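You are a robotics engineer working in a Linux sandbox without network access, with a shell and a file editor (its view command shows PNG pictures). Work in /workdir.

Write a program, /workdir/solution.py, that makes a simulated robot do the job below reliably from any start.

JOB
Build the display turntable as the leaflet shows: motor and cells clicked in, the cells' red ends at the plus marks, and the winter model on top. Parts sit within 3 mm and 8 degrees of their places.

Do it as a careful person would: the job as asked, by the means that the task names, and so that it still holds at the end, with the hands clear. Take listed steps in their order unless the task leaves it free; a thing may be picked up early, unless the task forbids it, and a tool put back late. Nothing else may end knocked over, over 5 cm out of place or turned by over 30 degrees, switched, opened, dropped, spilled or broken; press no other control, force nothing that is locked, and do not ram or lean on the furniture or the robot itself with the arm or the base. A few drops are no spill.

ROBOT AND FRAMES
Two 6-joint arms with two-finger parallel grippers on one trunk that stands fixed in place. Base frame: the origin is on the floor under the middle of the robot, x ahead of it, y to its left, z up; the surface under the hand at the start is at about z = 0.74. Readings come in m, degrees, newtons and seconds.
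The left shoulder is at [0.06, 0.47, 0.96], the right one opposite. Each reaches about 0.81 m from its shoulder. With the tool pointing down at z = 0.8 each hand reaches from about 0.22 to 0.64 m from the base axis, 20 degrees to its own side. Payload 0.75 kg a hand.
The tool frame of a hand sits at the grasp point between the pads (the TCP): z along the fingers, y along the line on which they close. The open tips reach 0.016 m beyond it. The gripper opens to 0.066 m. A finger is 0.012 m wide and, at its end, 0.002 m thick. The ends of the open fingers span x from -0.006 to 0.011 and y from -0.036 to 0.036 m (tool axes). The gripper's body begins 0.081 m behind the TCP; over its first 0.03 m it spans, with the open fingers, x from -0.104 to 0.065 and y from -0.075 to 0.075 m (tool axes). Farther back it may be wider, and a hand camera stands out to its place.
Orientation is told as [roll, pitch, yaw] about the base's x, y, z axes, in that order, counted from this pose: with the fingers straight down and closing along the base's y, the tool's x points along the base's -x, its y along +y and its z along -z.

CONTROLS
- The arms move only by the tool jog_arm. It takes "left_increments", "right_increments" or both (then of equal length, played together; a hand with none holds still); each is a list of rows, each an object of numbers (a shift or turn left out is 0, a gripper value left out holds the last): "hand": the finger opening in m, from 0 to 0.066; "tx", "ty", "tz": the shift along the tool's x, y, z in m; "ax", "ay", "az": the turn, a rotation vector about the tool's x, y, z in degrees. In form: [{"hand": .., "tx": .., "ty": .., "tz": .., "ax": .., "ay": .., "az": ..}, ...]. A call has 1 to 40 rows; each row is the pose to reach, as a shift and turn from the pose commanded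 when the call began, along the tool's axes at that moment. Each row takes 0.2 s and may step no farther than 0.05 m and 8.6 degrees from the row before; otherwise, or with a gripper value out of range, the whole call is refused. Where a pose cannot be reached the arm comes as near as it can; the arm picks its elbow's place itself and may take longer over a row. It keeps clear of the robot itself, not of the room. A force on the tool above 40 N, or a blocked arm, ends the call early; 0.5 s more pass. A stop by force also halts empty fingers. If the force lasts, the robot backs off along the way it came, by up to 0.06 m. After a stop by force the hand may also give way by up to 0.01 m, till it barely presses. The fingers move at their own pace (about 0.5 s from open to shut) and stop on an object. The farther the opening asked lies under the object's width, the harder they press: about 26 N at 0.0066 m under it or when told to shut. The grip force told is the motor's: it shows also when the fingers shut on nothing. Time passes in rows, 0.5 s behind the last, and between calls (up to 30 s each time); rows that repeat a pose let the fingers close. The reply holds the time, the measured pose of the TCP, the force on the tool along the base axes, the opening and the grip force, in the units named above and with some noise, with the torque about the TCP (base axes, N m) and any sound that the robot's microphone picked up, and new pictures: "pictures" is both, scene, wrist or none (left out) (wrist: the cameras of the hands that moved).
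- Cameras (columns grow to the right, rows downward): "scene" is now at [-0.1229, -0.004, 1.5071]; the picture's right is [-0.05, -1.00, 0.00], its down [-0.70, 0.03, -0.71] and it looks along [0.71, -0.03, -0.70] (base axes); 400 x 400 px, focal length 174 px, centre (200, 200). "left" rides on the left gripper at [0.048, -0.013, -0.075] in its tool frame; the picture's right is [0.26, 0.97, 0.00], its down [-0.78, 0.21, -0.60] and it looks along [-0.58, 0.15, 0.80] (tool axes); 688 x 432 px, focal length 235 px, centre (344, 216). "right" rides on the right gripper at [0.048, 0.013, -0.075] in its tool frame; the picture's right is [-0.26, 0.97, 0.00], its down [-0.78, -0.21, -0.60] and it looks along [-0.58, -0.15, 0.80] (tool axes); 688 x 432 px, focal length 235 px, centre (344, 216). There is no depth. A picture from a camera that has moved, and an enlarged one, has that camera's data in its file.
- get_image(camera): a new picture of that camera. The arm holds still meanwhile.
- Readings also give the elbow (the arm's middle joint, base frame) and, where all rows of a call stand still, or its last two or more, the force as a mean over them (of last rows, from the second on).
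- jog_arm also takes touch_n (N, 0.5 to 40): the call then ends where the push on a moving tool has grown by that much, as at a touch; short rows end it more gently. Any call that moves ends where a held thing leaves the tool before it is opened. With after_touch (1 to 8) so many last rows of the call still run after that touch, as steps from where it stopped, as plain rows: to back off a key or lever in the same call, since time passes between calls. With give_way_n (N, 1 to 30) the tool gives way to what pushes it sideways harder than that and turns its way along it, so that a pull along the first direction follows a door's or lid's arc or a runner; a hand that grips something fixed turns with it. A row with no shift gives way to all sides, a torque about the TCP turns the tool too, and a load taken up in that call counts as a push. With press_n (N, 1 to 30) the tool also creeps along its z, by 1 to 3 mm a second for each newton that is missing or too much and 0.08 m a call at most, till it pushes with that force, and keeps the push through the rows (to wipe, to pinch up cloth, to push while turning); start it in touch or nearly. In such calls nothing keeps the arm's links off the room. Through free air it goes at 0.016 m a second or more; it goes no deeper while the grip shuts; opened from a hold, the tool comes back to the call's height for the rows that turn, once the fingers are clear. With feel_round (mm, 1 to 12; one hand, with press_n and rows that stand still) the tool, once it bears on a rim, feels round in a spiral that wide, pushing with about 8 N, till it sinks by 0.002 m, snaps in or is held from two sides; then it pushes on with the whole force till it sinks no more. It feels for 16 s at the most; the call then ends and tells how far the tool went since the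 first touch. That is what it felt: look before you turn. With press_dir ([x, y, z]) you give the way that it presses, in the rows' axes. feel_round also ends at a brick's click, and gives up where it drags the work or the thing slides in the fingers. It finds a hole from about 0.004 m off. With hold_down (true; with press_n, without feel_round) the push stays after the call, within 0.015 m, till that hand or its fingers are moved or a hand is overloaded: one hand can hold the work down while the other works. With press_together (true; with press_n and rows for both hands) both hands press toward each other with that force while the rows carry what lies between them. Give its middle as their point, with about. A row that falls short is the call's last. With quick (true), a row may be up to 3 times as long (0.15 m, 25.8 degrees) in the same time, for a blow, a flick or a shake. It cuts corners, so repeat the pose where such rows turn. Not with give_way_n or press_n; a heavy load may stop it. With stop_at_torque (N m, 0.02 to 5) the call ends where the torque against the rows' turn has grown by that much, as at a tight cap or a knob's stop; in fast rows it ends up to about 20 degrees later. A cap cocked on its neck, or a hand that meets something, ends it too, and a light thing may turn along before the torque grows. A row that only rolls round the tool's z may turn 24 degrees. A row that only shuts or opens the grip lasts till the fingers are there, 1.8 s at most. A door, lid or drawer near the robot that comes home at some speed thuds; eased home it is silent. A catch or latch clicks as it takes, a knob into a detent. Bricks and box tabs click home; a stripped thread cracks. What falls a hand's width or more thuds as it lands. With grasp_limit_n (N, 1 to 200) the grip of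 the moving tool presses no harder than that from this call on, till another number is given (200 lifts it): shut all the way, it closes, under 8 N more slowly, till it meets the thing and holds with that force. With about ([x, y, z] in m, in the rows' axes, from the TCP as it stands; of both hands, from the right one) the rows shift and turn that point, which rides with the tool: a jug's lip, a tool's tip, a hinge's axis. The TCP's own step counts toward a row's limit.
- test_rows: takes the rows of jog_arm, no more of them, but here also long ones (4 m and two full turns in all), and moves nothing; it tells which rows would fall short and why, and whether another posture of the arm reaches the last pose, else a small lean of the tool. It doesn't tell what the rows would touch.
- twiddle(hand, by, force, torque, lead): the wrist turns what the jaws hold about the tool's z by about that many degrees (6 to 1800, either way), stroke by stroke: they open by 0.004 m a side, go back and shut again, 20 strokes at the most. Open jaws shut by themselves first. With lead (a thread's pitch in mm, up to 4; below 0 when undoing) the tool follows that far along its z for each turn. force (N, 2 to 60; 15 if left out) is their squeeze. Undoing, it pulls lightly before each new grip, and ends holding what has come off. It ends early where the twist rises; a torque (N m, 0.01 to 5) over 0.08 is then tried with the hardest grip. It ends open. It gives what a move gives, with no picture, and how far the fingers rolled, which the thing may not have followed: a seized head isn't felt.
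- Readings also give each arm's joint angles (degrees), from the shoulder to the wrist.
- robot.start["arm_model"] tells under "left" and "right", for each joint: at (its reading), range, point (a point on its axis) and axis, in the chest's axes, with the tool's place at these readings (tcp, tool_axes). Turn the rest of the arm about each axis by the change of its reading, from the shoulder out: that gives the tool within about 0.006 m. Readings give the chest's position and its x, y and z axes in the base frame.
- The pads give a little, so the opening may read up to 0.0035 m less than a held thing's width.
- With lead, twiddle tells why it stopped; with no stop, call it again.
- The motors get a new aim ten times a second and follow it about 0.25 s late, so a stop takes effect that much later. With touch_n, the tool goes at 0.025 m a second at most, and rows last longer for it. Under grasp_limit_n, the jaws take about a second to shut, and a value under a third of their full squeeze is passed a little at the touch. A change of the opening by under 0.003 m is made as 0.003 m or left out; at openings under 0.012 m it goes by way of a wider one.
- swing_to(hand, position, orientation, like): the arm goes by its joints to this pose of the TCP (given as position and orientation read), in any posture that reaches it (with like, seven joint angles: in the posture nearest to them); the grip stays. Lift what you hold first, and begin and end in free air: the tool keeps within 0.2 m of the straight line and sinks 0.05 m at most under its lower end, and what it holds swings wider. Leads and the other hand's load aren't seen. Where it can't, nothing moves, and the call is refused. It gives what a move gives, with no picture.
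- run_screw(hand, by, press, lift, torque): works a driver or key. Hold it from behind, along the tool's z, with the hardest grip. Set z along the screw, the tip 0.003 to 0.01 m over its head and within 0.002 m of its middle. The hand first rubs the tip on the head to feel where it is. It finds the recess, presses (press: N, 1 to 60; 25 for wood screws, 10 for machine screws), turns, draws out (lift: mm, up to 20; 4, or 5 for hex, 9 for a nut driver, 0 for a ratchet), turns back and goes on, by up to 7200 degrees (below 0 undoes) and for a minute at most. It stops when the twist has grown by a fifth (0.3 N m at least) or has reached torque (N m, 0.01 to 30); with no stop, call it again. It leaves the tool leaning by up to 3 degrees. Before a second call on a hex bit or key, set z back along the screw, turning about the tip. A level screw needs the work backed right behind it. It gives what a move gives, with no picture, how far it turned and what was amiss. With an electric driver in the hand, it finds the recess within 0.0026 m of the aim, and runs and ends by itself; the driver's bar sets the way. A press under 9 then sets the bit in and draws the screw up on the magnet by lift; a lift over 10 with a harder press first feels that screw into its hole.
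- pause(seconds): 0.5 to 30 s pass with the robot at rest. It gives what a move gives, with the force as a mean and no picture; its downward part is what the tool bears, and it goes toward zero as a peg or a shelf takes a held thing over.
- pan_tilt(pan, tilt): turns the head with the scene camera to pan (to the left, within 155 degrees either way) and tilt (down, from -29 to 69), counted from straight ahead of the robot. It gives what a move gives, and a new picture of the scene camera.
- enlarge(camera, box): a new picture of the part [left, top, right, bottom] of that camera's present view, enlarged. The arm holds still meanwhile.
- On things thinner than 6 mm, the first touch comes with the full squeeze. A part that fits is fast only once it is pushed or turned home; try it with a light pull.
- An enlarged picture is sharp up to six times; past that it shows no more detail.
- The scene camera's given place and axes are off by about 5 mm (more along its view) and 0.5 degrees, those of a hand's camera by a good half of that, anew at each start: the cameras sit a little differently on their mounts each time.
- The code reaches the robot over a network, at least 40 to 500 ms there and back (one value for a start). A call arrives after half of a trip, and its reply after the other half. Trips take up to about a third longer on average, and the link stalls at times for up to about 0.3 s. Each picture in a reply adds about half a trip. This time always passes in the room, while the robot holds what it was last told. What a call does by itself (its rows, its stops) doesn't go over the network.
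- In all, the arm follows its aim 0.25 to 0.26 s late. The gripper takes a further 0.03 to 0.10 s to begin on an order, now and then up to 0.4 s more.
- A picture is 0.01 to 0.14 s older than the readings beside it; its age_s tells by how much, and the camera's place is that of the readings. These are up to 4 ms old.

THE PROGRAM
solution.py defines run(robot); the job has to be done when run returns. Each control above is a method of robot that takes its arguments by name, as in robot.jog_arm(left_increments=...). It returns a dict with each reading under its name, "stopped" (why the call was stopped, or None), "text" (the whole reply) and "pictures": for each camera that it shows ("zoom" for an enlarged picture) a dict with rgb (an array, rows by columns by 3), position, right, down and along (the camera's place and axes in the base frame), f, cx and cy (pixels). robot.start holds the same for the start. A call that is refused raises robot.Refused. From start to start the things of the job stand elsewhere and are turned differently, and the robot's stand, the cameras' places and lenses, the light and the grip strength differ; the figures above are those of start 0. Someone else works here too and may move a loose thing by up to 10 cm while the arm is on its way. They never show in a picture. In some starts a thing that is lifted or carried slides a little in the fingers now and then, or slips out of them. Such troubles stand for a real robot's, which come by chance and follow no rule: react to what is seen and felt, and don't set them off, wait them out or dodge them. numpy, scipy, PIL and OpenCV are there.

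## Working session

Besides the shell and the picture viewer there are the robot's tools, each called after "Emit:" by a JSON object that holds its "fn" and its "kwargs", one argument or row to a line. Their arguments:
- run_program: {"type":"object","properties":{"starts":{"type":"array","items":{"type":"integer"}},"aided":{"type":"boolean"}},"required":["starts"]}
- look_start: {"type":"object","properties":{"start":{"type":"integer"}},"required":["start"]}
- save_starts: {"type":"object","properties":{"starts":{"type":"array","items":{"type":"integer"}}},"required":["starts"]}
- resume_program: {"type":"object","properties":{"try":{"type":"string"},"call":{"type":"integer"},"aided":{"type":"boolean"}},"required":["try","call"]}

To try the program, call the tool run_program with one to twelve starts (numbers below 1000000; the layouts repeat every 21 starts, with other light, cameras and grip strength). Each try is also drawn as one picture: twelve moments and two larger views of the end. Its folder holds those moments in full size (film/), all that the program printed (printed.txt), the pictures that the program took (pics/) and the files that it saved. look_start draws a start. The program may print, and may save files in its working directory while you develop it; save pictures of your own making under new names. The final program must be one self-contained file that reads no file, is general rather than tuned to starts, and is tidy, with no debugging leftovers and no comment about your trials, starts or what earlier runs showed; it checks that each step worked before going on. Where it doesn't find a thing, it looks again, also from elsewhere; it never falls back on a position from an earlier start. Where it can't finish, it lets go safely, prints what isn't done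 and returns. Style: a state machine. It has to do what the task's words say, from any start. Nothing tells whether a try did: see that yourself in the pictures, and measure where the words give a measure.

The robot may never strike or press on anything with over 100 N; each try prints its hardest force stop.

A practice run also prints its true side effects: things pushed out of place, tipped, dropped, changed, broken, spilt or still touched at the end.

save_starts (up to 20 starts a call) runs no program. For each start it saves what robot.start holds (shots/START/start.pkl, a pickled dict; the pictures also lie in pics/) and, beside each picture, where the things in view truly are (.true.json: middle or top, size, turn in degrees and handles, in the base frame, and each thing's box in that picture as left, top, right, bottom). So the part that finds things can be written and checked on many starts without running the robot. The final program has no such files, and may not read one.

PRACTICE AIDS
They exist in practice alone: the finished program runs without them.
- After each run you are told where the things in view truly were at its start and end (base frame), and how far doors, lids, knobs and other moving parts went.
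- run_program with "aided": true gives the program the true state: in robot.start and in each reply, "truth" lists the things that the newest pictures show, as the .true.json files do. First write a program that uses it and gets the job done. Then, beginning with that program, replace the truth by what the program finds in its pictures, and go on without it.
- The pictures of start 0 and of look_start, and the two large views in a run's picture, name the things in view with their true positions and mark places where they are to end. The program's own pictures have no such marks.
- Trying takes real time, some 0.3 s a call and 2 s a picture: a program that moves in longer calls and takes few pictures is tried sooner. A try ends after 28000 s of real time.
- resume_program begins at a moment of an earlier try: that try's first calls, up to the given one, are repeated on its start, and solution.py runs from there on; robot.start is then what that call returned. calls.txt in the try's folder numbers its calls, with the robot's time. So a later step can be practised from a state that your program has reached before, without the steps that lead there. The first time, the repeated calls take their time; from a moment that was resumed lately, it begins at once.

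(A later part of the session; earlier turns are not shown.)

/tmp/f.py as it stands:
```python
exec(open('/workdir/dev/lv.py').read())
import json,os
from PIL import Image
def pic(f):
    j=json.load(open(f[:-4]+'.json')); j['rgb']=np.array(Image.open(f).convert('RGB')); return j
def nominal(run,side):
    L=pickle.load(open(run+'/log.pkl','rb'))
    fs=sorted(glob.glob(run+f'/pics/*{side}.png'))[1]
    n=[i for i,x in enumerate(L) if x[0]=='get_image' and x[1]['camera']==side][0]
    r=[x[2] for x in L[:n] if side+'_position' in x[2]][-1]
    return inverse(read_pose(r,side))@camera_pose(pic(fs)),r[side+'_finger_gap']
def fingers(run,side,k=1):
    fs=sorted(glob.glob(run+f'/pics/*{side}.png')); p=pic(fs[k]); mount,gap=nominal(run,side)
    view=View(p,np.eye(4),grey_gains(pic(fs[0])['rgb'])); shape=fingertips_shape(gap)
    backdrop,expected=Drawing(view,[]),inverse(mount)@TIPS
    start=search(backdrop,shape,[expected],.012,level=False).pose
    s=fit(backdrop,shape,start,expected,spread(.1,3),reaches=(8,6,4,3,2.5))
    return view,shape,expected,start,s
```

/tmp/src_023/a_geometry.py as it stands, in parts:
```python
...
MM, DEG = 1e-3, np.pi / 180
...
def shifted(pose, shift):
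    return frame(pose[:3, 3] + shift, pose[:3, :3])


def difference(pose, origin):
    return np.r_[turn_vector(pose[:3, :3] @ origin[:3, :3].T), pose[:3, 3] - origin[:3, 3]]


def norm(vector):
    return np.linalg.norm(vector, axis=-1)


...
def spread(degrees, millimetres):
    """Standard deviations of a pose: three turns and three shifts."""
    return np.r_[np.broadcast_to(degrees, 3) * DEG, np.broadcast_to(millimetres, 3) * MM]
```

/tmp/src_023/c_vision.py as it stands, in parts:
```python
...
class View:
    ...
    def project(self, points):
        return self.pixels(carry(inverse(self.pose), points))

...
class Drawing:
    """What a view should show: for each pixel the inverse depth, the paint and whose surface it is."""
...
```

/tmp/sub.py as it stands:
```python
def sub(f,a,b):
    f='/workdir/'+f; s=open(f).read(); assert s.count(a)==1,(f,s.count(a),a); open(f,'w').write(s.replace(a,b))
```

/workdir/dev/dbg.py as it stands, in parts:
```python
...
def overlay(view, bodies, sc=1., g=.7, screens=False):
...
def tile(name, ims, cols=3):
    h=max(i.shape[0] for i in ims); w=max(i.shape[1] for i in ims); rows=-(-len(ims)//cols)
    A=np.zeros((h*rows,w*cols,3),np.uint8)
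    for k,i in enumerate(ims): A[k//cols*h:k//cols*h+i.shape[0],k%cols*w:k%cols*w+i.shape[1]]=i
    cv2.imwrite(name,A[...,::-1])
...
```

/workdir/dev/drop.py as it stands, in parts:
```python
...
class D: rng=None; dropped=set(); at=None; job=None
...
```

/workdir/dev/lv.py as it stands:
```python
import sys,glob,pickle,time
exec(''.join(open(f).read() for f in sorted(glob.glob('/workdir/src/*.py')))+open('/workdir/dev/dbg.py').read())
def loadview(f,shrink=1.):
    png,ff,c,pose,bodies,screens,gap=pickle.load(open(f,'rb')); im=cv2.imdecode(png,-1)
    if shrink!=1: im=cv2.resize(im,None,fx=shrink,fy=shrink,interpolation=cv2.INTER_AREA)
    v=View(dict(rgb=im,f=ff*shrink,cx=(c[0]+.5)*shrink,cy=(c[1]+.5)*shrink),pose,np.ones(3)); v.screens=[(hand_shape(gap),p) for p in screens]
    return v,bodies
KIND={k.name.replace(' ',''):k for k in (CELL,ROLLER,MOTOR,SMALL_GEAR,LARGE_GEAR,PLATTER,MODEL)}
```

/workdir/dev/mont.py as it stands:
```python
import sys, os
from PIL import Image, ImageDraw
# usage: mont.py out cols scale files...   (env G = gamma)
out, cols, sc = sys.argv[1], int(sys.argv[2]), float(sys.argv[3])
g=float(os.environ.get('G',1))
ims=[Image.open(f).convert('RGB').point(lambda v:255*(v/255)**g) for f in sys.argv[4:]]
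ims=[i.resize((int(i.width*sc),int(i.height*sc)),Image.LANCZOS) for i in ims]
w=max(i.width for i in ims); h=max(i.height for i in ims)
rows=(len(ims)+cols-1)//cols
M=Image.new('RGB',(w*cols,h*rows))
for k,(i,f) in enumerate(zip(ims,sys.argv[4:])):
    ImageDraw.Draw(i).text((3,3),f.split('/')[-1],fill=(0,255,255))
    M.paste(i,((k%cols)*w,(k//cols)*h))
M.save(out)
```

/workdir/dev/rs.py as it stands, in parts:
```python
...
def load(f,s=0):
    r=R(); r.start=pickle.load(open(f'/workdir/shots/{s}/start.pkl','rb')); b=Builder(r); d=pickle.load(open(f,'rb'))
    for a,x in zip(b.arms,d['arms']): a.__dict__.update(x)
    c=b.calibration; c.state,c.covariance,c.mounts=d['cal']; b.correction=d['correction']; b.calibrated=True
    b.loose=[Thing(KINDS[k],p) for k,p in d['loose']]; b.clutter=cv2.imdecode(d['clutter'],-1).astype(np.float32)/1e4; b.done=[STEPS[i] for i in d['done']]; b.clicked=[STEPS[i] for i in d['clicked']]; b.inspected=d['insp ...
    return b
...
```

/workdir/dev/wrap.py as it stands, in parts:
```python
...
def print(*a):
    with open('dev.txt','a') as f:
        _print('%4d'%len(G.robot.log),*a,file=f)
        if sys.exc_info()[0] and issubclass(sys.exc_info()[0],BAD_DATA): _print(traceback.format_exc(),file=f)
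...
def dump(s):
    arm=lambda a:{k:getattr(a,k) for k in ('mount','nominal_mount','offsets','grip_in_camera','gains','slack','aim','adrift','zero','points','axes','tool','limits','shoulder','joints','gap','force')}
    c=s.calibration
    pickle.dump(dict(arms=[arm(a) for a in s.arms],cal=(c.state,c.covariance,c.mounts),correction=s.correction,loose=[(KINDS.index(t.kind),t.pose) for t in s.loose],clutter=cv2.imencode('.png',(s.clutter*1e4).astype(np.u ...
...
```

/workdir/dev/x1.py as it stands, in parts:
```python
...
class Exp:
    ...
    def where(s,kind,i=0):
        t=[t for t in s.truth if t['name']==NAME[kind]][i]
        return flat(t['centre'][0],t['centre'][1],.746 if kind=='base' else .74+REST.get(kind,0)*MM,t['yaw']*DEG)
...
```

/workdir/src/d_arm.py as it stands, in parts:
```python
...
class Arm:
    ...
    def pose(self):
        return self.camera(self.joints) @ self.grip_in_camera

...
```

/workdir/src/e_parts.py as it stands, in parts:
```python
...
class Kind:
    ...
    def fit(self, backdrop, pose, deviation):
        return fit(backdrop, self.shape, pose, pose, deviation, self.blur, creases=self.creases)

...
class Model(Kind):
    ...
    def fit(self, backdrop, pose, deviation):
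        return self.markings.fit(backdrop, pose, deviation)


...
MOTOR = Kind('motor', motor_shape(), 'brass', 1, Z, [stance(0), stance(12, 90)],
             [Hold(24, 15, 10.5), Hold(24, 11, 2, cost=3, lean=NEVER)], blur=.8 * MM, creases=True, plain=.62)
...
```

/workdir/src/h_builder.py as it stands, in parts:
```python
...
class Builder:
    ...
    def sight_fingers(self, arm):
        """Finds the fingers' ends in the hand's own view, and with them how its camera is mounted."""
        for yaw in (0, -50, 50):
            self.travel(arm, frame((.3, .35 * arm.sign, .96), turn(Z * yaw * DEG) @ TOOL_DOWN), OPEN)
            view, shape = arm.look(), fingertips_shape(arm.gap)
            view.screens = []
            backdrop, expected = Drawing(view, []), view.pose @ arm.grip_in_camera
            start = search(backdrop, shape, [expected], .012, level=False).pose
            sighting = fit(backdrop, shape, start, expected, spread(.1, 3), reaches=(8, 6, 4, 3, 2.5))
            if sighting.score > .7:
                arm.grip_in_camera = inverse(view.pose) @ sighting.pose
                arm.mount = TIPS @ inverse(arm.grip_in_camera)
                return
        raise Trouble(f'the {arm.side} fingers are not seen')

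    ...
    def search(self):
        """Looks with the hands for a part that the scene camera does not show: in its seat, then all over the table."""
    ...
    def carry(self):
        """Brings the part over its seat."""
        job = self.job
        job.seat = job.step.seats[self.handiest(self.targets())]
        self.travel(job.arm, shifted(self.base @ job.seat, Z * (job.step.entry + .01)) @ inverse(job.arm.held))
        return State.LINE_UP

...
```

View /tmp/m.png

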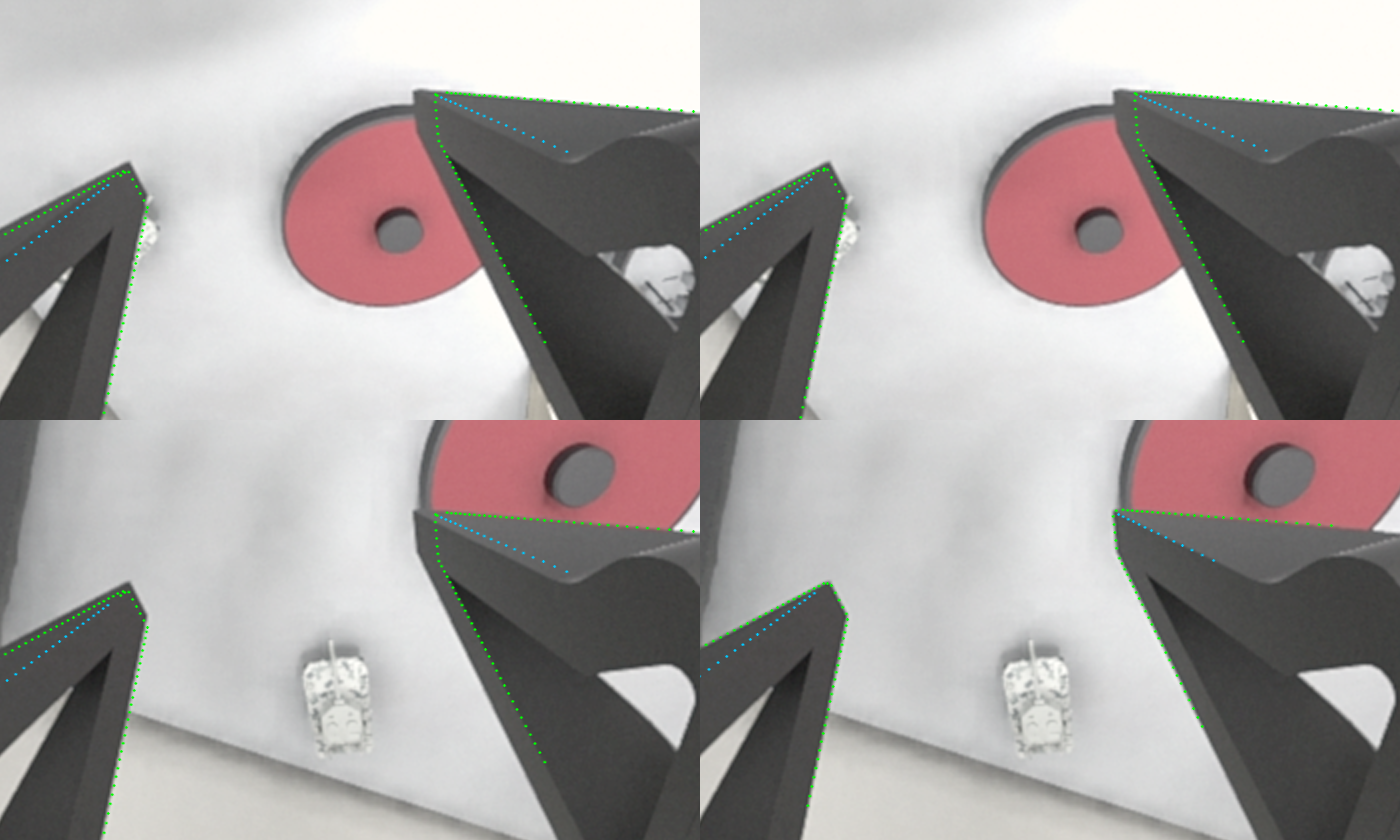

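```bash
cd /workdir; python3 - <<'E'
exec(open('/tmp/sub.py').read())
sub('src/h_builder.py',"""            start = search(backdrop, shape, [expected], .012, level=False).pose
            sighting = fit(backdrop, shape, start, expected, spread(.1, 3), reaches=(8, 6, 4, 3, 2.5))
            if sighting.score > .7:
""","""            starts = [search(backdrop, shape, [shifted(expected, view.pose[:3, 2] * depth * MM)], .012, level=False).pose
                      for depth in range(-12, 13, 4)]
            sighting = max((fit(backdrop, shape, start, expected, spread(.1, 4)) for start in starts), key=by_score)
            if sighting.score > .85:
""")
s=open('/tmp/f.py').read()
s=s.replace("""    start=search(backdrop,shape,[expected],.012,level=False).pose
    s=fit(backdrop,shape,start,expected,spread(.1,3),reaches=(8,6,4,3,2.5))
""","""    starts = [search(backdrop, shape, [shifted(expected, view.pose[:3, 2] * depth * MM)], .012, level=False).pose for depth in range(-12, 13, 4)]
    S=[fit(backdrop, shape, start, expected, spread(.1, 4)) for start in starts]; s=max(S,key=by_score); start=starts[0]
    global SP; SP=np.ptp([x.pose[:3,3]*1e3 for x in S if x.score>.85] or [[0,0,0]],axis=0).max()
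""")
open('/tmp/f.py','w').write(s)
E
cat > /tmp/a.py <<'E'
exec(open('/tmp/f.py').read())
R=[]
for run in sorted(glob.glob('/workdir/runs/02[2345]*')):
    for side in ('left','right'):
        try: view,shape,expected,start,s=fingers(run,side)
        except Exception as e: continue
        R.append([s.score,*difference(s.pose,expected)[3:]*1e3,SP])
        f=sorted(glob.glob(run+'/state*.pkl'))
        if f:
            d=pickle.load(open(f[0],'rb')); e=(d['arms'][side=='right']['grip_in_camera']-s.pose)[:3,3]*1e3
            if norm(e)>.4: print(run,side,e,s.score)
R=np.array(R); print(np.sort(R[:,0])[:16],R.mean(0),R.std(0),np.sort(R[:,4])[-8:])
E
python3 /tmp/a.py; for r in 105 306; do grep -n -A14 "FETCH.*large gear" runs/025_start$r/dev.txt | cut -c1-190 | head -48; done; grep -h -A8 "FETCH.*large gear" runs/024_start105/dev.txt runs/024_start117/dev.txt | cut -c1-170 | grep -v base | head -30
```

```text
/workdir/runs/025_start303 right [ 1.43 -1.98  4.7 ] 1.0
[0.95 0.96 0.96 0.98 0.98 0.98 0.98 0.98 0.98 0.98 0.98 0.98 0.98 0.98 0.98 0.98] [0.99 0.03 0.47 0.12 1.92] [0.01 1.88 2.07 3.34 3.5 ] [8.45 8.46 8.64 8.72 8.74 8.78 8.79 9.02]
103: 310 FETCH t=584/536 large gear left seat cost 6.5 pitch -16 [678.3 287.5 740.4 | -0.0 0.0 0.0]
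104- 313     loose large gear 0.71 0.91 0.93 mm[3.62 0.95 0.24] deg[0.0 0.1 -0.0] z -0.0 tilt 0
105- 319     loose large gear 0.58 0.82 0.85 mm[-0.68 -0.66 -0.02] deg[0.0 0.0 -0.0] z -0.1 tilt 0
106- 321     sink mm[-1.21 0.42 6.20] deg[0.9 0.7 0.1] F [-2.3  1.2  1.4] | 1
107- 322     sink mm[-0.95 0.22 -2.32] deg[0.9 0.8 0.1] F [-11.4   4.1   1.6] | 1
108- 327 grasp: the large gear is not in the fingers
109- 327 RECOVER t=612/556
110- 331 SURVEY t=618/560
111- 342     platter 1.00 model 0.82 large gear 0.97 roller 0.94 roller 0.91 roller 0.90 small gear 0.90
112: 342 FETCH t=624/587 large gear left spot [0.55 0.38 0.74] cost 11.5 pitch -40 [745.8 287.6 740.7 | -0.0 0.0 0.0]
113- 344     loose large gear 0.52 0.77 0.78 mm[1.63 -4.82 -0.06] deg[0.0 0.0 -0.0] z -0.0 tilt 0
114- 346     loose large gear 0.41 0.79 0.80 mm[-2.03 0.50 0.00] deg[-0.0 0.0 0.0] z -0.0 tilt 0
115- 350     sink mm[-0.28 -0.71 6.95] deg[-1.3 0.2 -0.9] F [-1.9  0.1  1. ] | 3
116- 352     sink mm[0.66 0.17 0.86] deg[-1.1 -0.3 -0.7] F [-1.4  0.7  1.6] | 2
117- 353 grasp: the large gear is not in the fingers
118- 353 RECOVER t=657/606
119- 357 SURVEY t=663/610
120- 367     platter 1.00 model 0.83 large gear 0.95 roller 0.96 roller 0.93 roller 0.81 small gear 0.90
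121- 367 choose: the large gear cannot be taken where it lies
122- 367 RECOVER t=668/637
123- 367 SURVEY t=668/637
124- 376     platter 1.00 model 0.83 large gear 0.93 roller 0.95 roller 0.95 roller 0.89 small gear 0.90
125- 376 choose: the large gear cannot be taken where it lies
126- 376 RECOVER t=668/665
104: 295 FETCH t=568/587 large gear left spot [0.56 0.41 0.74] cost 10.1 pitch -32 [749.0 388.7 740.6 | -0.0 0.0 -0.0]
105- 297     loose large gear 0.73 0.88 0.89 mm[-3.59 0.63 -0.14] deg[-0.0 0.1 -0.0] z -0.1 tilt 0
106- 299     loose large gear 0.66 0.93 0.95 mm[-0.36 -0.34 -0.03] deg[-0.0 0.1 0.0] z -0.1 tilt 0
107- 301     sink mm[-0.48 -0.23 6.89] deg[-0.4 1.2 -0.5] F [-5.5  1.2  2.4] | 1
108- 302     sink mm[-1.70 -0.21 -0.14] deg[-0.3 1.6 -0.6] F [-4.4  0.3  1.2] | 1
109- 304 grasp: the large gear is not in the fingers
110- 304 RECOVER t=587/602
111- 310 SURVEY t=596/607
112- 319     platter 0.98 model 0.85 large gear 0.92 roller 0.89 roller 0.88 roller 0.66 small gear 0.91
113- 319 choose: the large gear cannot be taken where it lies
114- 319 RECOVER t=600/647
115- 319 SURVEY t=600/647
116- 327     platter 0.96 model 0.84 large gear 0.93 roller 0.88 roller 0.86 roller 0.83 small gear 0.93
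117- 327 choose: the large gear cannot be taken where it lies
118- 327 RECOVER t=600/675
 342 FETCH t=675/604 large gear left seat cost 5.7 pitch -16 [677.6 290.9 740.6 | -0.0 0.0 0.0]
 345     loose large gear 0.73 0.88 0.92 mm[5.17 -2.74 -0.17] deg[0.0 0.1 -0.0] z -0.0 tilt 0
 347     loose large gear 0.67 0.83 0.88 mm[-0.59 0.05 -0.04] deg[-0.0 0.1 0.0] z -0.1 tilt 0
 349     sink mm[0.98 -0.12 6.16] deg[-0.2 -1.3 0.4] F [-7.7  2.5  1.8] | 1
 350     sink mm[-0.36 -0.68 -0.63] deg[-0.2 -0.8 -0.0] F [-10.8   2.2   0.9] | 1
 353 CARRY t=693/620
 358     held large gear 0.88 0.88 mm[-0.40 -0.05 0.78] deg[-0.0 0.6 0.0] gap 16.5
 360 SEAT t=705/635 large gear 0 [0. 0. 0.] [ 51.  33.  89.  15.  51. -50.]
--
 198 FETCH t=346/347 large gear left spot [0.55 0.41 0.74] cost 9.0 pitch -32 [742.9 393.0 740.3 | -0.0 0.0 -0.0]
 200     loose large gear 0.77 0.89 0.90 mm[3.35 -4.93 0.29] deg[0.0 0.1 -0.0] z -0.0 tilt 0
 202     loose large gear 0.75 0.98 0.97 mm[-0.36 -0.49 -0.04] deg[-0.0 0.1 0.0] z -0.1 tilt 0
 204     sink mm[0.64 -0.53 7.87] deg[0.1 -0.2 0.1] F [-6.8 -0.1  1.6] | 1
 206     sink mm[-2.86 -0.33 -1.96] deg[-0.0 1.0 0.2] F [-7.   0.2  1.5] | 2
 212 SET_DOWN t=366/363
 224     sink mm[1.72 -0.81 0.49] deg[0.2 -0.1 -0.7] F [-3.9  0.3 10.1] | 8
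 227 FETCH t=388/385 large gear left seat cost 0.1 pitch 0 [550.0 410.0 740.6 | 0.0 0.0 105.0]
 229     loose large gear 0.91 0.94 0.93 mm[0.48 2.36 -0.02] deg[-0.0 0.0 0.0] z -0.0 tilt 0
 231     loose large gear 0.89 0.94 0.93 mm[-0.35 -0.47 -0.03] deg[-0.0 0.1 -0.0] z -0.1 tilt 0
 234     sink mm[0.83 -0.04 7.10] deg[0.2 0.2 -0.0] F [-0.8 -0.3  2.3] | 2
 238     sink mm[1.41 -0.07 0.61] deg[0.2 0.2 -0.2] F [0.8 1.6 1.3] | 4
 240 CARRY t=407/401
 244     held large gear 0.90 0.90 mm[-0.62 -0.04 0.19] deg[0.0 0.5 -0.0] gap 16.7
 247 SEAT t=417/414 large gear 0 [0. 0. 0.] [57. 41. 72.  2. 67. -1.]
```

```bash
cd /workdir; cat > /tmp/a.py <<'E'
exec(open('/workdir/dev/lv.py').read())
import re,os
from multiprocessing import Pool
def one(f):
    name=re.search(r'loose(\w+)\.pkl',f)[1]; k=KIND[name]; v,b=loadview(f); p=b[0]
    if abs(p[2,3]-k.stances[0][2,3]-.7405)>.002 or p[2,2]<.999: return None
    bd=Drawing(v,[]); s=k.fit(bd,p,spread([.1,.1,.1 if k.axis is Z else 10],[10,10,5])); s=k.fit(bd,s.pose,spread([.1,.1,.1 if k.axis is Z else 10],[10,10,5]))
    cam=v.pose[:3,3]; side=1 if v.screens[0][1][0,3]*0+v.screens[0][1][:3,:3][0,0]<0 else -1
    return name,f,s.score,(s.pose[2,3]-p[2,3])*1e3,norm(cam-p[:3,3]),*p[:2,3],*v.screens[0][1][:3,0],*(v.pose@v.screens[0][1])[:3,2]
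fs=sorted(glob.glob('/workdir/runs/02[345]*/v*loose*.pkl')); fs=[f for f in fs if 'model' not in f and '307' not in f]
with Pool(2) as P: R=[r for r in P.map(one,fs) if r]
pickle.dump(R,open('/tmp/R.pkl','wb')); print(len(R),R[0])
E
time python3 /tmp/a.py; cat > /tmp/b.py <<'E'
import pickle,numpy as np
np.set_printoptions(suppress=True,precision=2,linewidth=200)
R=pickle.load(open('/tmp/R.pkl','rb'))
for name in sorted({r[0] for r in R}):
    A=np.array([r[2:] for r in R if r[0]==name and r[2]>.72]); side=np.where(A[:,5]>0,1,-1)
    reach=np.hypot(A[:,3]-.06,A[:,4]-.47*side)
    for near in (1,0):
        m=(A[:,2]<.135)==near
        print(name,'near' if near else 'far ',' | '.join('%.2f: n%d %.1f±%.1f'%(lo,q.sum(),A[q,1].mean(),A[q,1].std()) for lo,hi in ((0,.45),(.45,.55),(.55,.62),(.62,.68),(.68,.9)) for q in [m&(reach>=lo)&(reach<hi)] if q.any()))
E
python3 /tmp/b.py
```

```text
770 ('largegear', '/workdir/runs/023_start10/v002_42_looselargegear.pkl', np.float64(0.9552238805970149), np.float64(0.988424209616201), np.float64(0.14841642673266095), np.float64(0.2839287603745376), np.float64(-0.00778229336073533), np.float64(-0.2571728243549388), np.float64(-0.7737814144058955), np.float64(-0.578899353198218), np.float64(0.0015660155516517944), np.float64(-0.005759512218647311), np.float64(-0.999982187648507))
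cell near 0.00: n33 -0.3±0.7 | 0.45: n36 -0.2±1.4 | 0.55: n6 0.1±1.4 | 0.62: n10 1.1±0.7
cell far  0.00: n34 -0.6±0.7 | 0.45: n34 -0.6±1.8 | 0.55: n5 -0.7±1.1 | 0.62: n4 0.5±0.8
largegear near 0.00: n12 -0.0±0.7 | 0.45: n12 0.3±0.7 | 0.55: n8 0.8±0.6 | 0.62: n15 -0.7±1.4 | 0.68: n9 -1.4±0.9
largegear far  0.00: n12 0.1±0.9 | 0.45: n12 0.4±0.7 | 0.55: n8 1.0±0.6 | 0.62: n10 -0.7±1.6 | 0.68: n1 -1.4±0.0
motor near 0.55: n1 -1.5±0.0
motor far  
platter near 0.45: n1 0.5±0.0
platter far  0.00: n28 0.5±0.8 | 0.45: n19 -0.1±1.0 | 0.55: n14 0.3±1.5
roller near 0.00: n14 -1.0±0.5 | 0.45: n36 -0.9±1.2 | 0.55: n31 -1.4±1.6 | 0.62: n27 -1.5±2.6 | 0.68: n31 -2.8±3.1
roller far  0.00: n13 -1.6±0.4 | 0.45: n34 -1.4±1.3 | 0.55: n32 -1.9±1.6 | 0.62: n7 -1.6±1.0 | 0.68: n4 -4.4±2.8
smallgear near 0.00: n6 -0.0±0.4 | 0.45: n19 -0.5±1.4 | 0.55: n8 -1.1±1.2 | 0.62: n13 0.0±2.1 | 0.68: n6 -0.6±1.2
smallgear far  0.00: n6 0.1±0.4 | 0.45: n19 -0.8±1.2 | 0.55: n7 -1.5±0.9 | 0.62: n5 -0.6±2.2
real	0m28.653s
user	0m52.988s
sys	0m2.758s
```

```bash
cd /workdir; python3 - <<'E'
import pickle,numpy as np
R=pickle.load(open('/tmp/R.pkl','rb'))
for r in R:
    if r[0]=='largegear' and r[5]>.66: print(r[1][14:],'%.2f dz %.1f'%r[2:4])
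for run,a,b in (('025_start105',318,328),('025_start105',345,354),('025_start306',298,305),('024_start117',201,209)):
    L=pickle.load(open(f'/workdir/runs/{run}/log.pkl','rb')); print(run)
    for i in range(a,b):
        n,k,r=L[i]
        if n=='jog_arm': print(' ',i+1,r['left_position'],r['left_orientation'],r['left_contact_force'],r['left_finger_gap'],r['left_gripper_force'])
        for t in r.get('truth') or []:
            if t['name']=='large gear': print('   ',t['centre'])
E
R=runs/025_start105; python3 dev/mont.py /tmp/m.png 2 1 $R/*319_loose*.jpg $R/*346_loose*.jpg runs/025_start306/*299_loose*.jpg runs/024_start117/*202_loose*.jpg
```

```text
024_start105/v021_345_looselargegear.pkl 0.88 dz -2.4
024_start105/v022_347_looselargegear.pkl 0.85 dz -2.1
024_start112/v057_600_looselargegear.pkl 0.83 dz 0.5
024_start112/v058_603_looselargegear.pkl 0.69 dz 0.2
024_start117/v011_200_looselargegear.pkl 0.91 dz -1.4
024_start117/v012_202_looselargegear.pkl 0.96 dz -1.3
025_start105/v020_313_looselargegear.pkl 0.90 dz -2.6
025_start105/v021_319_looselargegear.pkl 0.83 dz -2.8
025_start105/v023_344_looselargegear.pkl 0.82 dz -2.8
025_start105/v024_346_looselargegear.pkl 0.93 dz -3.0
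025_start306/v020_297_looselargegear.pkl 0.87 dz -1.7
025_start306/v021_299_looselargegear.pkl 0.93 dz -1.6
025_start105
    [0.676, 0.297, 0.746]
  320 [0.6755, 0.2979, 0.7792] [-0.1, -13.1, -12.1] [1.8, -0.2, -2.1] 0.0296 0.1
    [0.676, 0.297, 0.746]
  321 [0.6739, 0.2987, 0.7699] [0.1, -12.5, -12.1] [-2.3, 1.2, 1.4] 0.0296 0.0
    [0.745, 0.292, 0.746]
  322 [0.6742, 0.2985, 0.7614] [0.1, -12.4, -12.1] [-11.4, 4.1, 1.6] 0.0296 0.0
    [0.745, 0.292, 0.746]
  323 [0.6769, 0.2978, 0.7654] [0.0, -12.9, -12.0] [3.8, -1.4, -1.9] 0.0296 0.1
    [0.745, 0.292, 0.746]
  324 [0.6754, 0.2984, 0.7668] [0.1, -12.2, -12.0] [0.1, -0.6, -2.4] 0.0296 0.0
    [0.745, 0.292, 0.746]
  325 [0.674, 0.299, 0.7576] [0.3, -11.6, -12.0] [-9.3, 2.8, 0.9] 0.0296 0.1
    [0.745, 0.292, 0.746]
  326 [0.6749, 0.2981, 0.7621] [0.1, -11.7, -12.1] [12.0, -3.2, -1.8] 0.0296 0.1
    [0.745, 0.292, 0.746]
  327 [0.6757, 0.2979, 0.7637] [0.1, -12.1, -12.1] [12.2, -3.5, -3.2] 0.0 20.4
    [0.745, 0.292, 0.746]
    [0.745, 0.292, 0.746]
025_start105
    [0.745, 0.292, 0.746]
  347 [0.7396, 0.294, 0.7778] [-3.6, -38.1, -11.5] [-10.4, 1.6, 1.4] 0.03 0.0
    [0.745, 0.292, 0.746]
  348 [0.7368, 0.2956, 0.7712] [-3.2, -36.9, -11.6] [-9.4, 3.8, 0.6] 0.03 0.1
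    [0.745, 0.292, 0.746]
  349 [0.736, 0.2952, 0.7694] [-3.2, -37.6, -11.8] [10.7, -2.3, -2.9] 0.03 0.1
    [0.745, 0.292, 0.746]
  350 [0.7351, 0.2946, 0.767] [-3.7, -37.5, -11.4] [-1.9, 0.1, 1.0] 0.03 0.0
    [0.745, 0.292, 0.746]
  351 [0.7352, 0.2954, 0.7631] [-3.3, -37.5, -11.5] [-4.7, 1.1, 1.7] 0.03 0.0
    [0.745, 0.292, 0.746]
  352 [0.736, 0.2955, 0.7608] [-3.3, -37.9, -11.5] [-1.4, 0.7, 1.6] 0.03 0.0
    [0.745, 0.292, 0.746]
  353 [0.7359, 0.2963, 0.7587] [-3.1, -37.8, -11.5] [-4.8, 1.1, 1.1] 0.0 20.3
    [0.773, 0.286, 0.746]
    [0.773, 0.286, 0.746]
025_start306
    [0.75, 0.394, 0.746]
  300 [0.7441, 0.3958, 0.7809] [0.4, -30.7, -3.0] [1.3, -0.7, 1.4] 0.0294 0.0
    [0.75, 0.394, 0.746]
  301 [0.7426, 0.3959, 0.7729] [0.7, -30.3, -3.4] [-5.5, 1.2, 2.4] 0.0294 0.1
    [0.75, 0.394, 0.746]
  302 [0.7415, 0.3959, 0.7659] [0.7, -29.9, -3.5] [-4.4, 0.3, 1.2] 0.0294 0.1
    [0.75, 0.394, 0.746]
  303 [0.7419, 0.3968, 0.7657] [0.6, -30.0, -2.8] [-5.0, 0.6, 1.6] 0.0294 0.0
    [0.75, 0.394, 0.746]
  304 [0.7421, 0.3964, 0.7659] [0.7, -30.1, -2.9] [-9.0, 1.9, 2.1] 0.0 21.8
    [0.792, 0.411, 0.746]
    [0.792, 0.411, 0.746]
024_start117
    [0.749, 0.395, 0.746]
  203 [0.7439, 0.3968, 0.7766] [1.6, -31.5, -3.4] [-2.8, -0.1, 2.1] 0.0298 0.0
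    [0.749, 0.395, 0.746]
  204 [0.7433, 0.396, 0.7729] [1.3, -31.4, -3.2] [-6.8, -0.1, 1.6] 0.0298 0.0
    [0.749, 0.395, 0.746]
  205 [0.744, 0.3966, 0.7709] [1.4, -31.5, -3.3] [-2.6, 0.8, 1.9] 0.0298 0.2
    [0.749, 0.395, 0.746]
  206 [0.7401, 0.3961, 0.7632] [1.1, -30.2, -3.0] [-7.0, 0.2, 1.5] 0.0298 0.0
    [0.749, 0.395, 0.746]
  207 [0.7412, 0.3965, 0.7639] [1.3, -30.6, -3.1] [-8.2, 0.7, 1.3] 0.0298 0.1
    [0.749, 0.395, 0.746]
  208 [0.7434, 0.3963, 0.765] [1.4, -31.3, -3.4] [-3.9, 1.3, 1.9] 0.0298 0.0
    [0.749, 0.395, 0.746]
  209 [0.7439, 0.3967, 0.7652] [1.6, -31.5, -3.4] [3.9, -0.2, 0.4] 0.0167 28.8
    [0.75, 0.395, 0.747]
```

View /tmp/m.png

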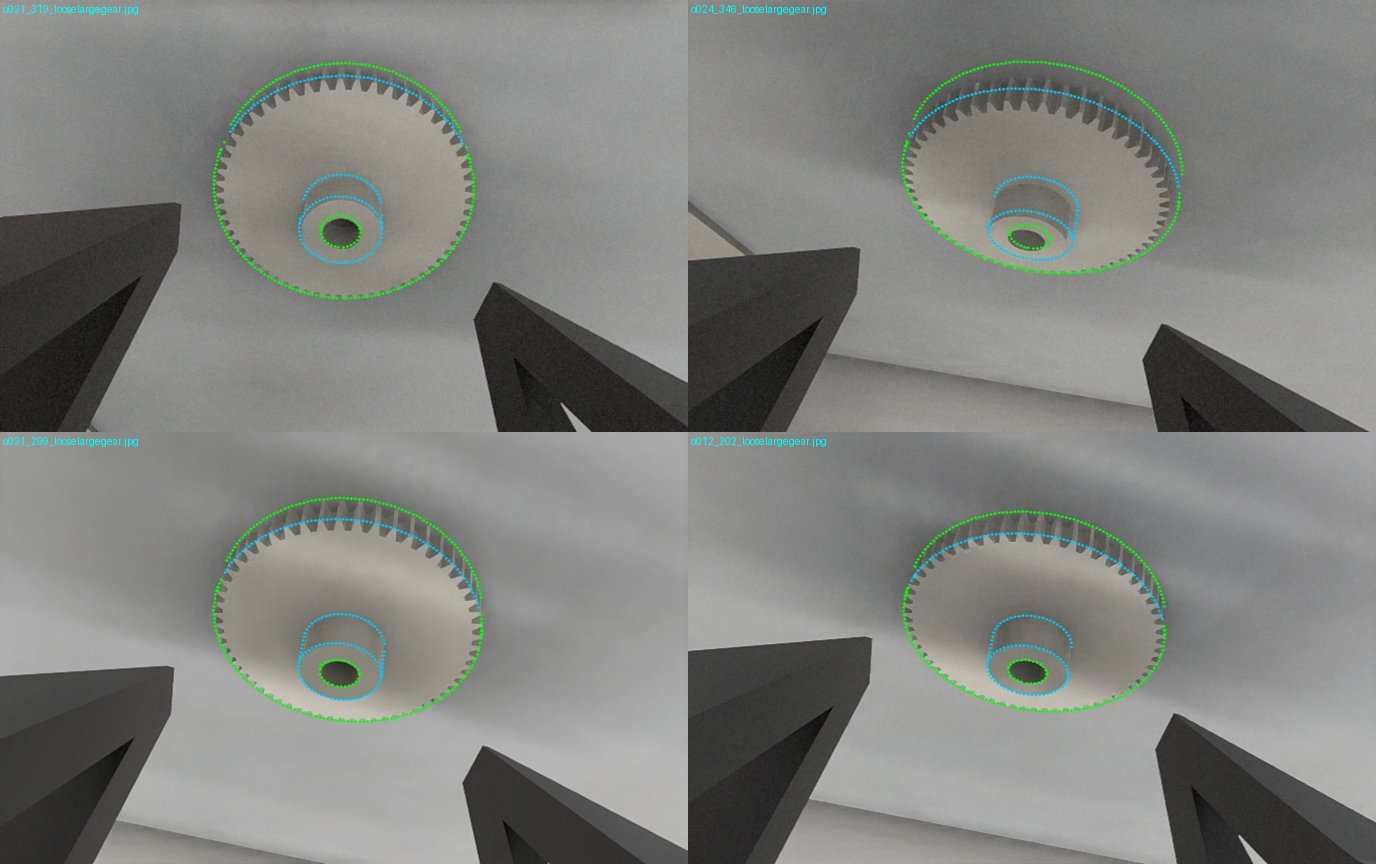

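```bash
cd /workdir; cat > /tmp/b.py <<'E'
import pickle,numpy as np,collections
np.set_printoptions(suppress=True,precision=2,linewidth=200)
R=pickle.load(open('/tmp/R.pkl','rb')); D=collections.defaultdict(list)
for a,b in zip(R,R[1:]):
    if a[0]==b[0] and a[1][:28]==b[1][:28] and np.hypot(a[5]-b[5],a[6]-b[6])<.012:
        side=1 if a[7]>0 else -1
        D[a[0],np.hypot(a[5]-.06,a[6]-.47*side)>.62].append((a[3]-b[3],a[3],b[3],a[2],b[2]))
for k,v in sorted(D.items()):
    v=np.array(v); print(k,len(v),'diff %.2f±%.2f max %.1f'%(v[:,0].mean(),v[:,0].std(),np.abs(v[:,0]).max()),'dz2 %.1f±%.1f'%(v[:,2].mean(),v[:,2].std()),np.percentile(v[:,2],[0,5,95,100]),'score',np.percentile(v[:,4],[0,10,50]))
for r in R:
    if abs(r[3])>5: print(r[1][14:],'%.2f %.1f'%r[2:4],np.array(r[5:7]),'lean %.0f'%np.degrees(np.arccos(-r[-1])))
E
python3 /tmp/b.py
```

```text
('cell', np.False_) 82 diff -0.26±0.50 max 2.4 dz2 -0.3±1.2 [-4.54 -1.92  1.43  2.17] score [0.   0.71 0.93]
('cell', np.True_) 7 diff -0.22±0.24 max 0.6 dz2 1.0±0.7 [-0.2  -0.09  1.98  2.06] score [0.8  0.81 0.89]
('largegear', np.False_) 32 diff 0.12±0.25 max 0.7 dz2 0.3±0.8 [-1.09 -0.9   1.39  1.65] score [0.87 0.89 0.92]
('largegear', np.True_) 20 diff -0.04±0.26 max 0.5 dz2 -0.9±1.3 [-3.   -2.77  0.68  1.3 ] score [0.69 0.83 0.88]
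('motor', np.False_) 52 diff -4.51±4.72 max 12.7 dz2 -1.3±2.5 [-9.07 -7.47  1.62  3.39] score [0.   0.51 0.58]
('platter', np.False_) 32 diff -0.02±0.17 max 0.4 dz2 0.2±1.1 [-2.72 -1.52  1.87  2.04] score [0.94 0.96 0.99]
('roller', np.False_) 80 diff -0.56±0.37 max 1.9 dz2 -1.1±1.4 [-6.4  -3.13  0.38  1.97] score [0.7  0.77 0.8 ]
('roller', np.True_) 41 diff -0.24±0.53 max 1.4 dz2 -2.9±3.1 [-7.03 -7.    1.05  3.16] score [0.72 0.75 0.8 ]
('smallgear', np.False_) 33 diff -0.05±0.37 max 1.0 dz2 -0.7±1.2 [-3.23 -2.97  0.58  1.48] score [0.   0.83 0.92]
('smallgear', np.True_) 13 diff -0.66±1.32 max 4.7 dz2 -0.1±2.0 [-2.37 -2.29  3.33  3.69] score [0.82 0.82 0.94]
023_start10/v004_70_loosemotor.pkl 0.64 -11.5 [0.31 0.1 ] lean 0
023_start10/v012_207_loosemotor.pkl 0.66 -10.5 [0.27 0.18] lean 0
023_start15/v004_66_loosemotor.pkl 0.44 -7.6 [0.39 0.09] lean 0
023_start15/v014_235_loosemotor.pkl 0.65 -11.6 [0.33 0.2 ] lean 0
023_start16/v012_203_loosemotor.pkl 0.58 -11.0 [0.32 0.2 ] lean 0
023_start18/v004_69_loosemotor.pkl 0.70 -12.0 [0.32 0.14] lean 0
023_start18/v014_229_loosemotor.pkl 0.53 -7.9 [0.37 0.19] lean 0
023_start3/v004_68_loosemotor.pkl 0.63 -11.3 [0.39 0.13] lean 0
023_start3/v012_203_loosemotor.pkl 0.58 -11.5 [0.33 0.19] lean 0
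023_start5/v010_176_loosemotor.pkl 0.60 -6.4 [0.44 0.12] lean 0
024_start105/v006_101_loosemotor.pkl 0.52 -6.8 [0.38 0.02] lean 0
024_start105/v015_295_loosemotor.pkl 0.66 -12.1 [0.29 0.19] lean 1
024_start105/v018_314_loosemotor.pkl 0.55 -6.0 [0.32 0.23] lean 0
024_start113/v002_81_loosecell.pkl 0.97 -5.6 [0.59 0.43] lean 1
024_start113/v028_329_looseroller.pkl 0.83 -6.6 [0.65 0.41] lean 11
024_start113/v029_331_looseroller.pkl 0.82 -6.4 [0.65 0.41] lean 8
024_start113/v032_361_looseroller.pkl 0.79 -5.2 [0.72 0.31] lean 28
024_start113/v034_387_looseroller.pkl 0.90 -5.9 [0.58 0.4 ] lean 0
024_start113/v035_391_looseroller.pkl 0.89 -5.1 [0.58 0.4 ] lean 2
024_start114/v010_129_loosemotor.pkl 0.49 -8.6 [0.33 0.  ] lean 0
024_start114/v018_264_loosemotor.pkl 0.65 -10.9 [0.26 0.16] lean 0
024_start114/v019_266_loosemotor.pkl 0.53 -9.1 [0.26 0.16] lean 1
024_start117/v008_153_loosemotor.pkl 0.58 -8.1 [0.41 0.14] lean 0
025_start105/v006_110_loosemotor.pkl 0.48 -5.1 [0.38 0.02] lean 0
025_start114/v011_169_loosemotor.pkl 0.55 -9.7 [ 0.33 -0.  ] lean 0
025_start114/v024_378_loosemotor.pkl 0.63 -9.9 [0.26 0.16] lean 0
025_start114/v025_380_loosemotor.pkl 0.54 -7.6 [0.26 0.16] lean 1
025_start301/v030_412_loosemotor.pkl 0.13 -11.0 [0.53 0.24] lean 24
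025_start302/v002_78_loosecell.pkl 0.95 -5.4 [0.59 0.43] lean 8
025_start302/v028_334_looseroller.pkl 0.85 -6.1 [0.65 0.41] lean 8
025_start302/v029_336_looseroller.pkl 0.82 -5.8 [0.65 0.41] lean 7
025_start302/v032_368_looseroller.pkl 0.78 -6.0 [0.72 0.31] lean 36
025_start302/v033_372_looseroller.pkl 0.92 -7.0 [0.72 0.31] lean 41
025_start302/v034_375_looseroller.pkl 0.89 -6.7 [0.73 0.31] lean 40
025_start302/v036_454_looseroller.pkl 0.80 -6.2 [0.72 0.31] lean 36
025_start302/v037_458_looseroller.pkl 0.91 -6.5 [0.72 0.31] lean 32
025_start302/v038_465_looseroller.pkl 0.87 -6.8 [0.73 0.31] lean 35
025_start302/v040_505_looseroller.pkl 0.78 -6.0 [0.72 0.31] lean 35
025_start302/v041_508_looseroller.pkl 0.79 -6.2 [0.72 0.32] lean 40
025_start302/v042_511_looseroller.pkl 0.83 -6.0 [0.72 0.32] lean 40
025_start302/v044_537_looseroller.pkl 0.87 -7.5 [0.76 0.33] lean 40
025_start302/v045_540_looseroller.pkl 0.86 -6.4 [0.75 0.33] lean 40
025_start302/v046_542_looseroller.pkl 0.83 -6.2 [0.75 0.33] lean 40
025_start302/v048_564_looseroller.pkl 0.78 -6.8 [0.75 0.32] lean 39
025_start302/v049_568_looseroller.pkl 0.91 -7.0 [0.75 0.32] lean 40
025_start302/v050_572_looseroller.pkl 0.86 -7.0 [0.76 0.32] lean 40
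025_start302/v054_613_looseroller.pkl 0.88 -6.5 [0.75 0.32] lean 40
025_start302/v055_617_looseroller.pkl 0.82 -6.2 [0.74 0.32] lean 39
025_start302/v056_620_looseroller.pkl 0.81 -5.7 [0.75 0.32] lean 40
025_start303/v013_177_loosemotor.pkl 0.64 -10.3 [ 0.33 -0.  ] lean 0
025_start303/v026_384_loosemotor.pkl 0.63 -11.1 [0.26 0.16] lean 0
025_start303/v027_386_loosemotor.pkl 0.58 -8.6 [0.26 0.16] lean 1
025_start304/v005_79_loosemotor.pkl 0.53 -10.7 [0.31 0.1 ] lean 0
025_start304/v013_222_loosemotor.pkl 0.64 -11.2 [0.26 0.18] lean 1
025_start306/v014_234_loosemotor.pkl 0.54 -7.7 [0.4  0.14] lean 0
025_start306/v017_265_loosemotor.pkl 0.62 -10.7 [0.4  0.13] lean 0
025_start309/v005_75_loosemotor.pkl 0.54 -11.1 [0.39 0.09] lean 0
025_start309/v013_212_loosemotor.pkl 0.64 -12.0 [0.34 0.14] lean 0
025_start309/v020_354_loosemotor.pkl 0.70 -12.7 [0.33 0.18] lean 7
025_start309/v021_357_loosemotor.pkl 0.50 -7.4 [0.33 0.18] lean 8
```

```bash
cd /workdir; ls runs/025_start{114,301,307,308}/o*motor.jpg | awk -F/ '{print $2"/"$3}' | head -40 | tr '\n' ' '; cat > /tmp/a.py <<'E'
exec(open('/workdir/dev/lv.py').read())
ims=[]
for f in ['025_start114/v024_378_loosemotor','025_start114/v025_380_loosemotor','025_start309/v020_354_loosemotor','025_start309/v021_357_loosemotor']+[x[14:-4] for x in sorted(glob.glob('/workdir/runs/024_start11*/v*heldmotor.pkl'))[:4]]:
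    v,b=loadview('/workdir/runs/'+f+'.pkl'); c=v.project(carry(b[0],Z*.012)).astype(int); c=np.clip(c,85,v.size-85)
    for bodies in ([],[(MOTOR.shape,b[0])]):
        ims.append(overlay(v,bodies,2.,g=.8)[2*c[1]-170:2*c[1]+170,2*c[0]-170:2*c[0]+170])
tile('/tmp/m.png',ims,4)
E
python3 /tmp/a.py
```

```text
025_start114/o011_169_loosemotor.jpg 025_start114/o012_171_loosemotor.jpg 025_start114/o024_378_loosemotor.jpg 025_start114/o025_380_loosemotor.jpg 025_start114/o054_688_loosemotor.jpg 025_start301/o016_246_loosemotor.jpg 025_start301/o017_250_loosemotor.jpg 025_start301/o019_287_loosemotor.jpg 025_start301/o023_330_loosemotor.jpg 025_start301/o030_412_loosemotor.jpg 025_start301/o033_443_loosemotor.jpg 025_start301/o043_586_loosemotor.jpg 025_start301/o050_667_loosemotor.jpg 025_start301/o054_712_loosemotor.jpg 025_start307/o005_74_loosemotor.jpg 025_start307/o006_76_loosemotor.jpg 025_start307/o015_239_loosemotor.jpg 025_start307/o016_242_loosemotor.jpg 025_start307/o018_269_loosemotor.jpg 025_start307/o020_285_loosemotor.jpg 025_start307/o022_297_loosemotor.jpg 025_start307/o024_309_loosemotor.jpg 025_start307/o026_321_loosemotor.jpg 025_start307/o029_356_loosemotor.jpg 025_start307/o031_368_loosemotor.jpg 025_start307/o033_380_loosemotor.jpg 025_start307/o035_392_loosemotor.jpg 025_start308/o013_213_loosemotor.jpg 025_start308/o014_215_loosemotor.jpg 025_start308/o020_364_loosemotor.jpg 
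```

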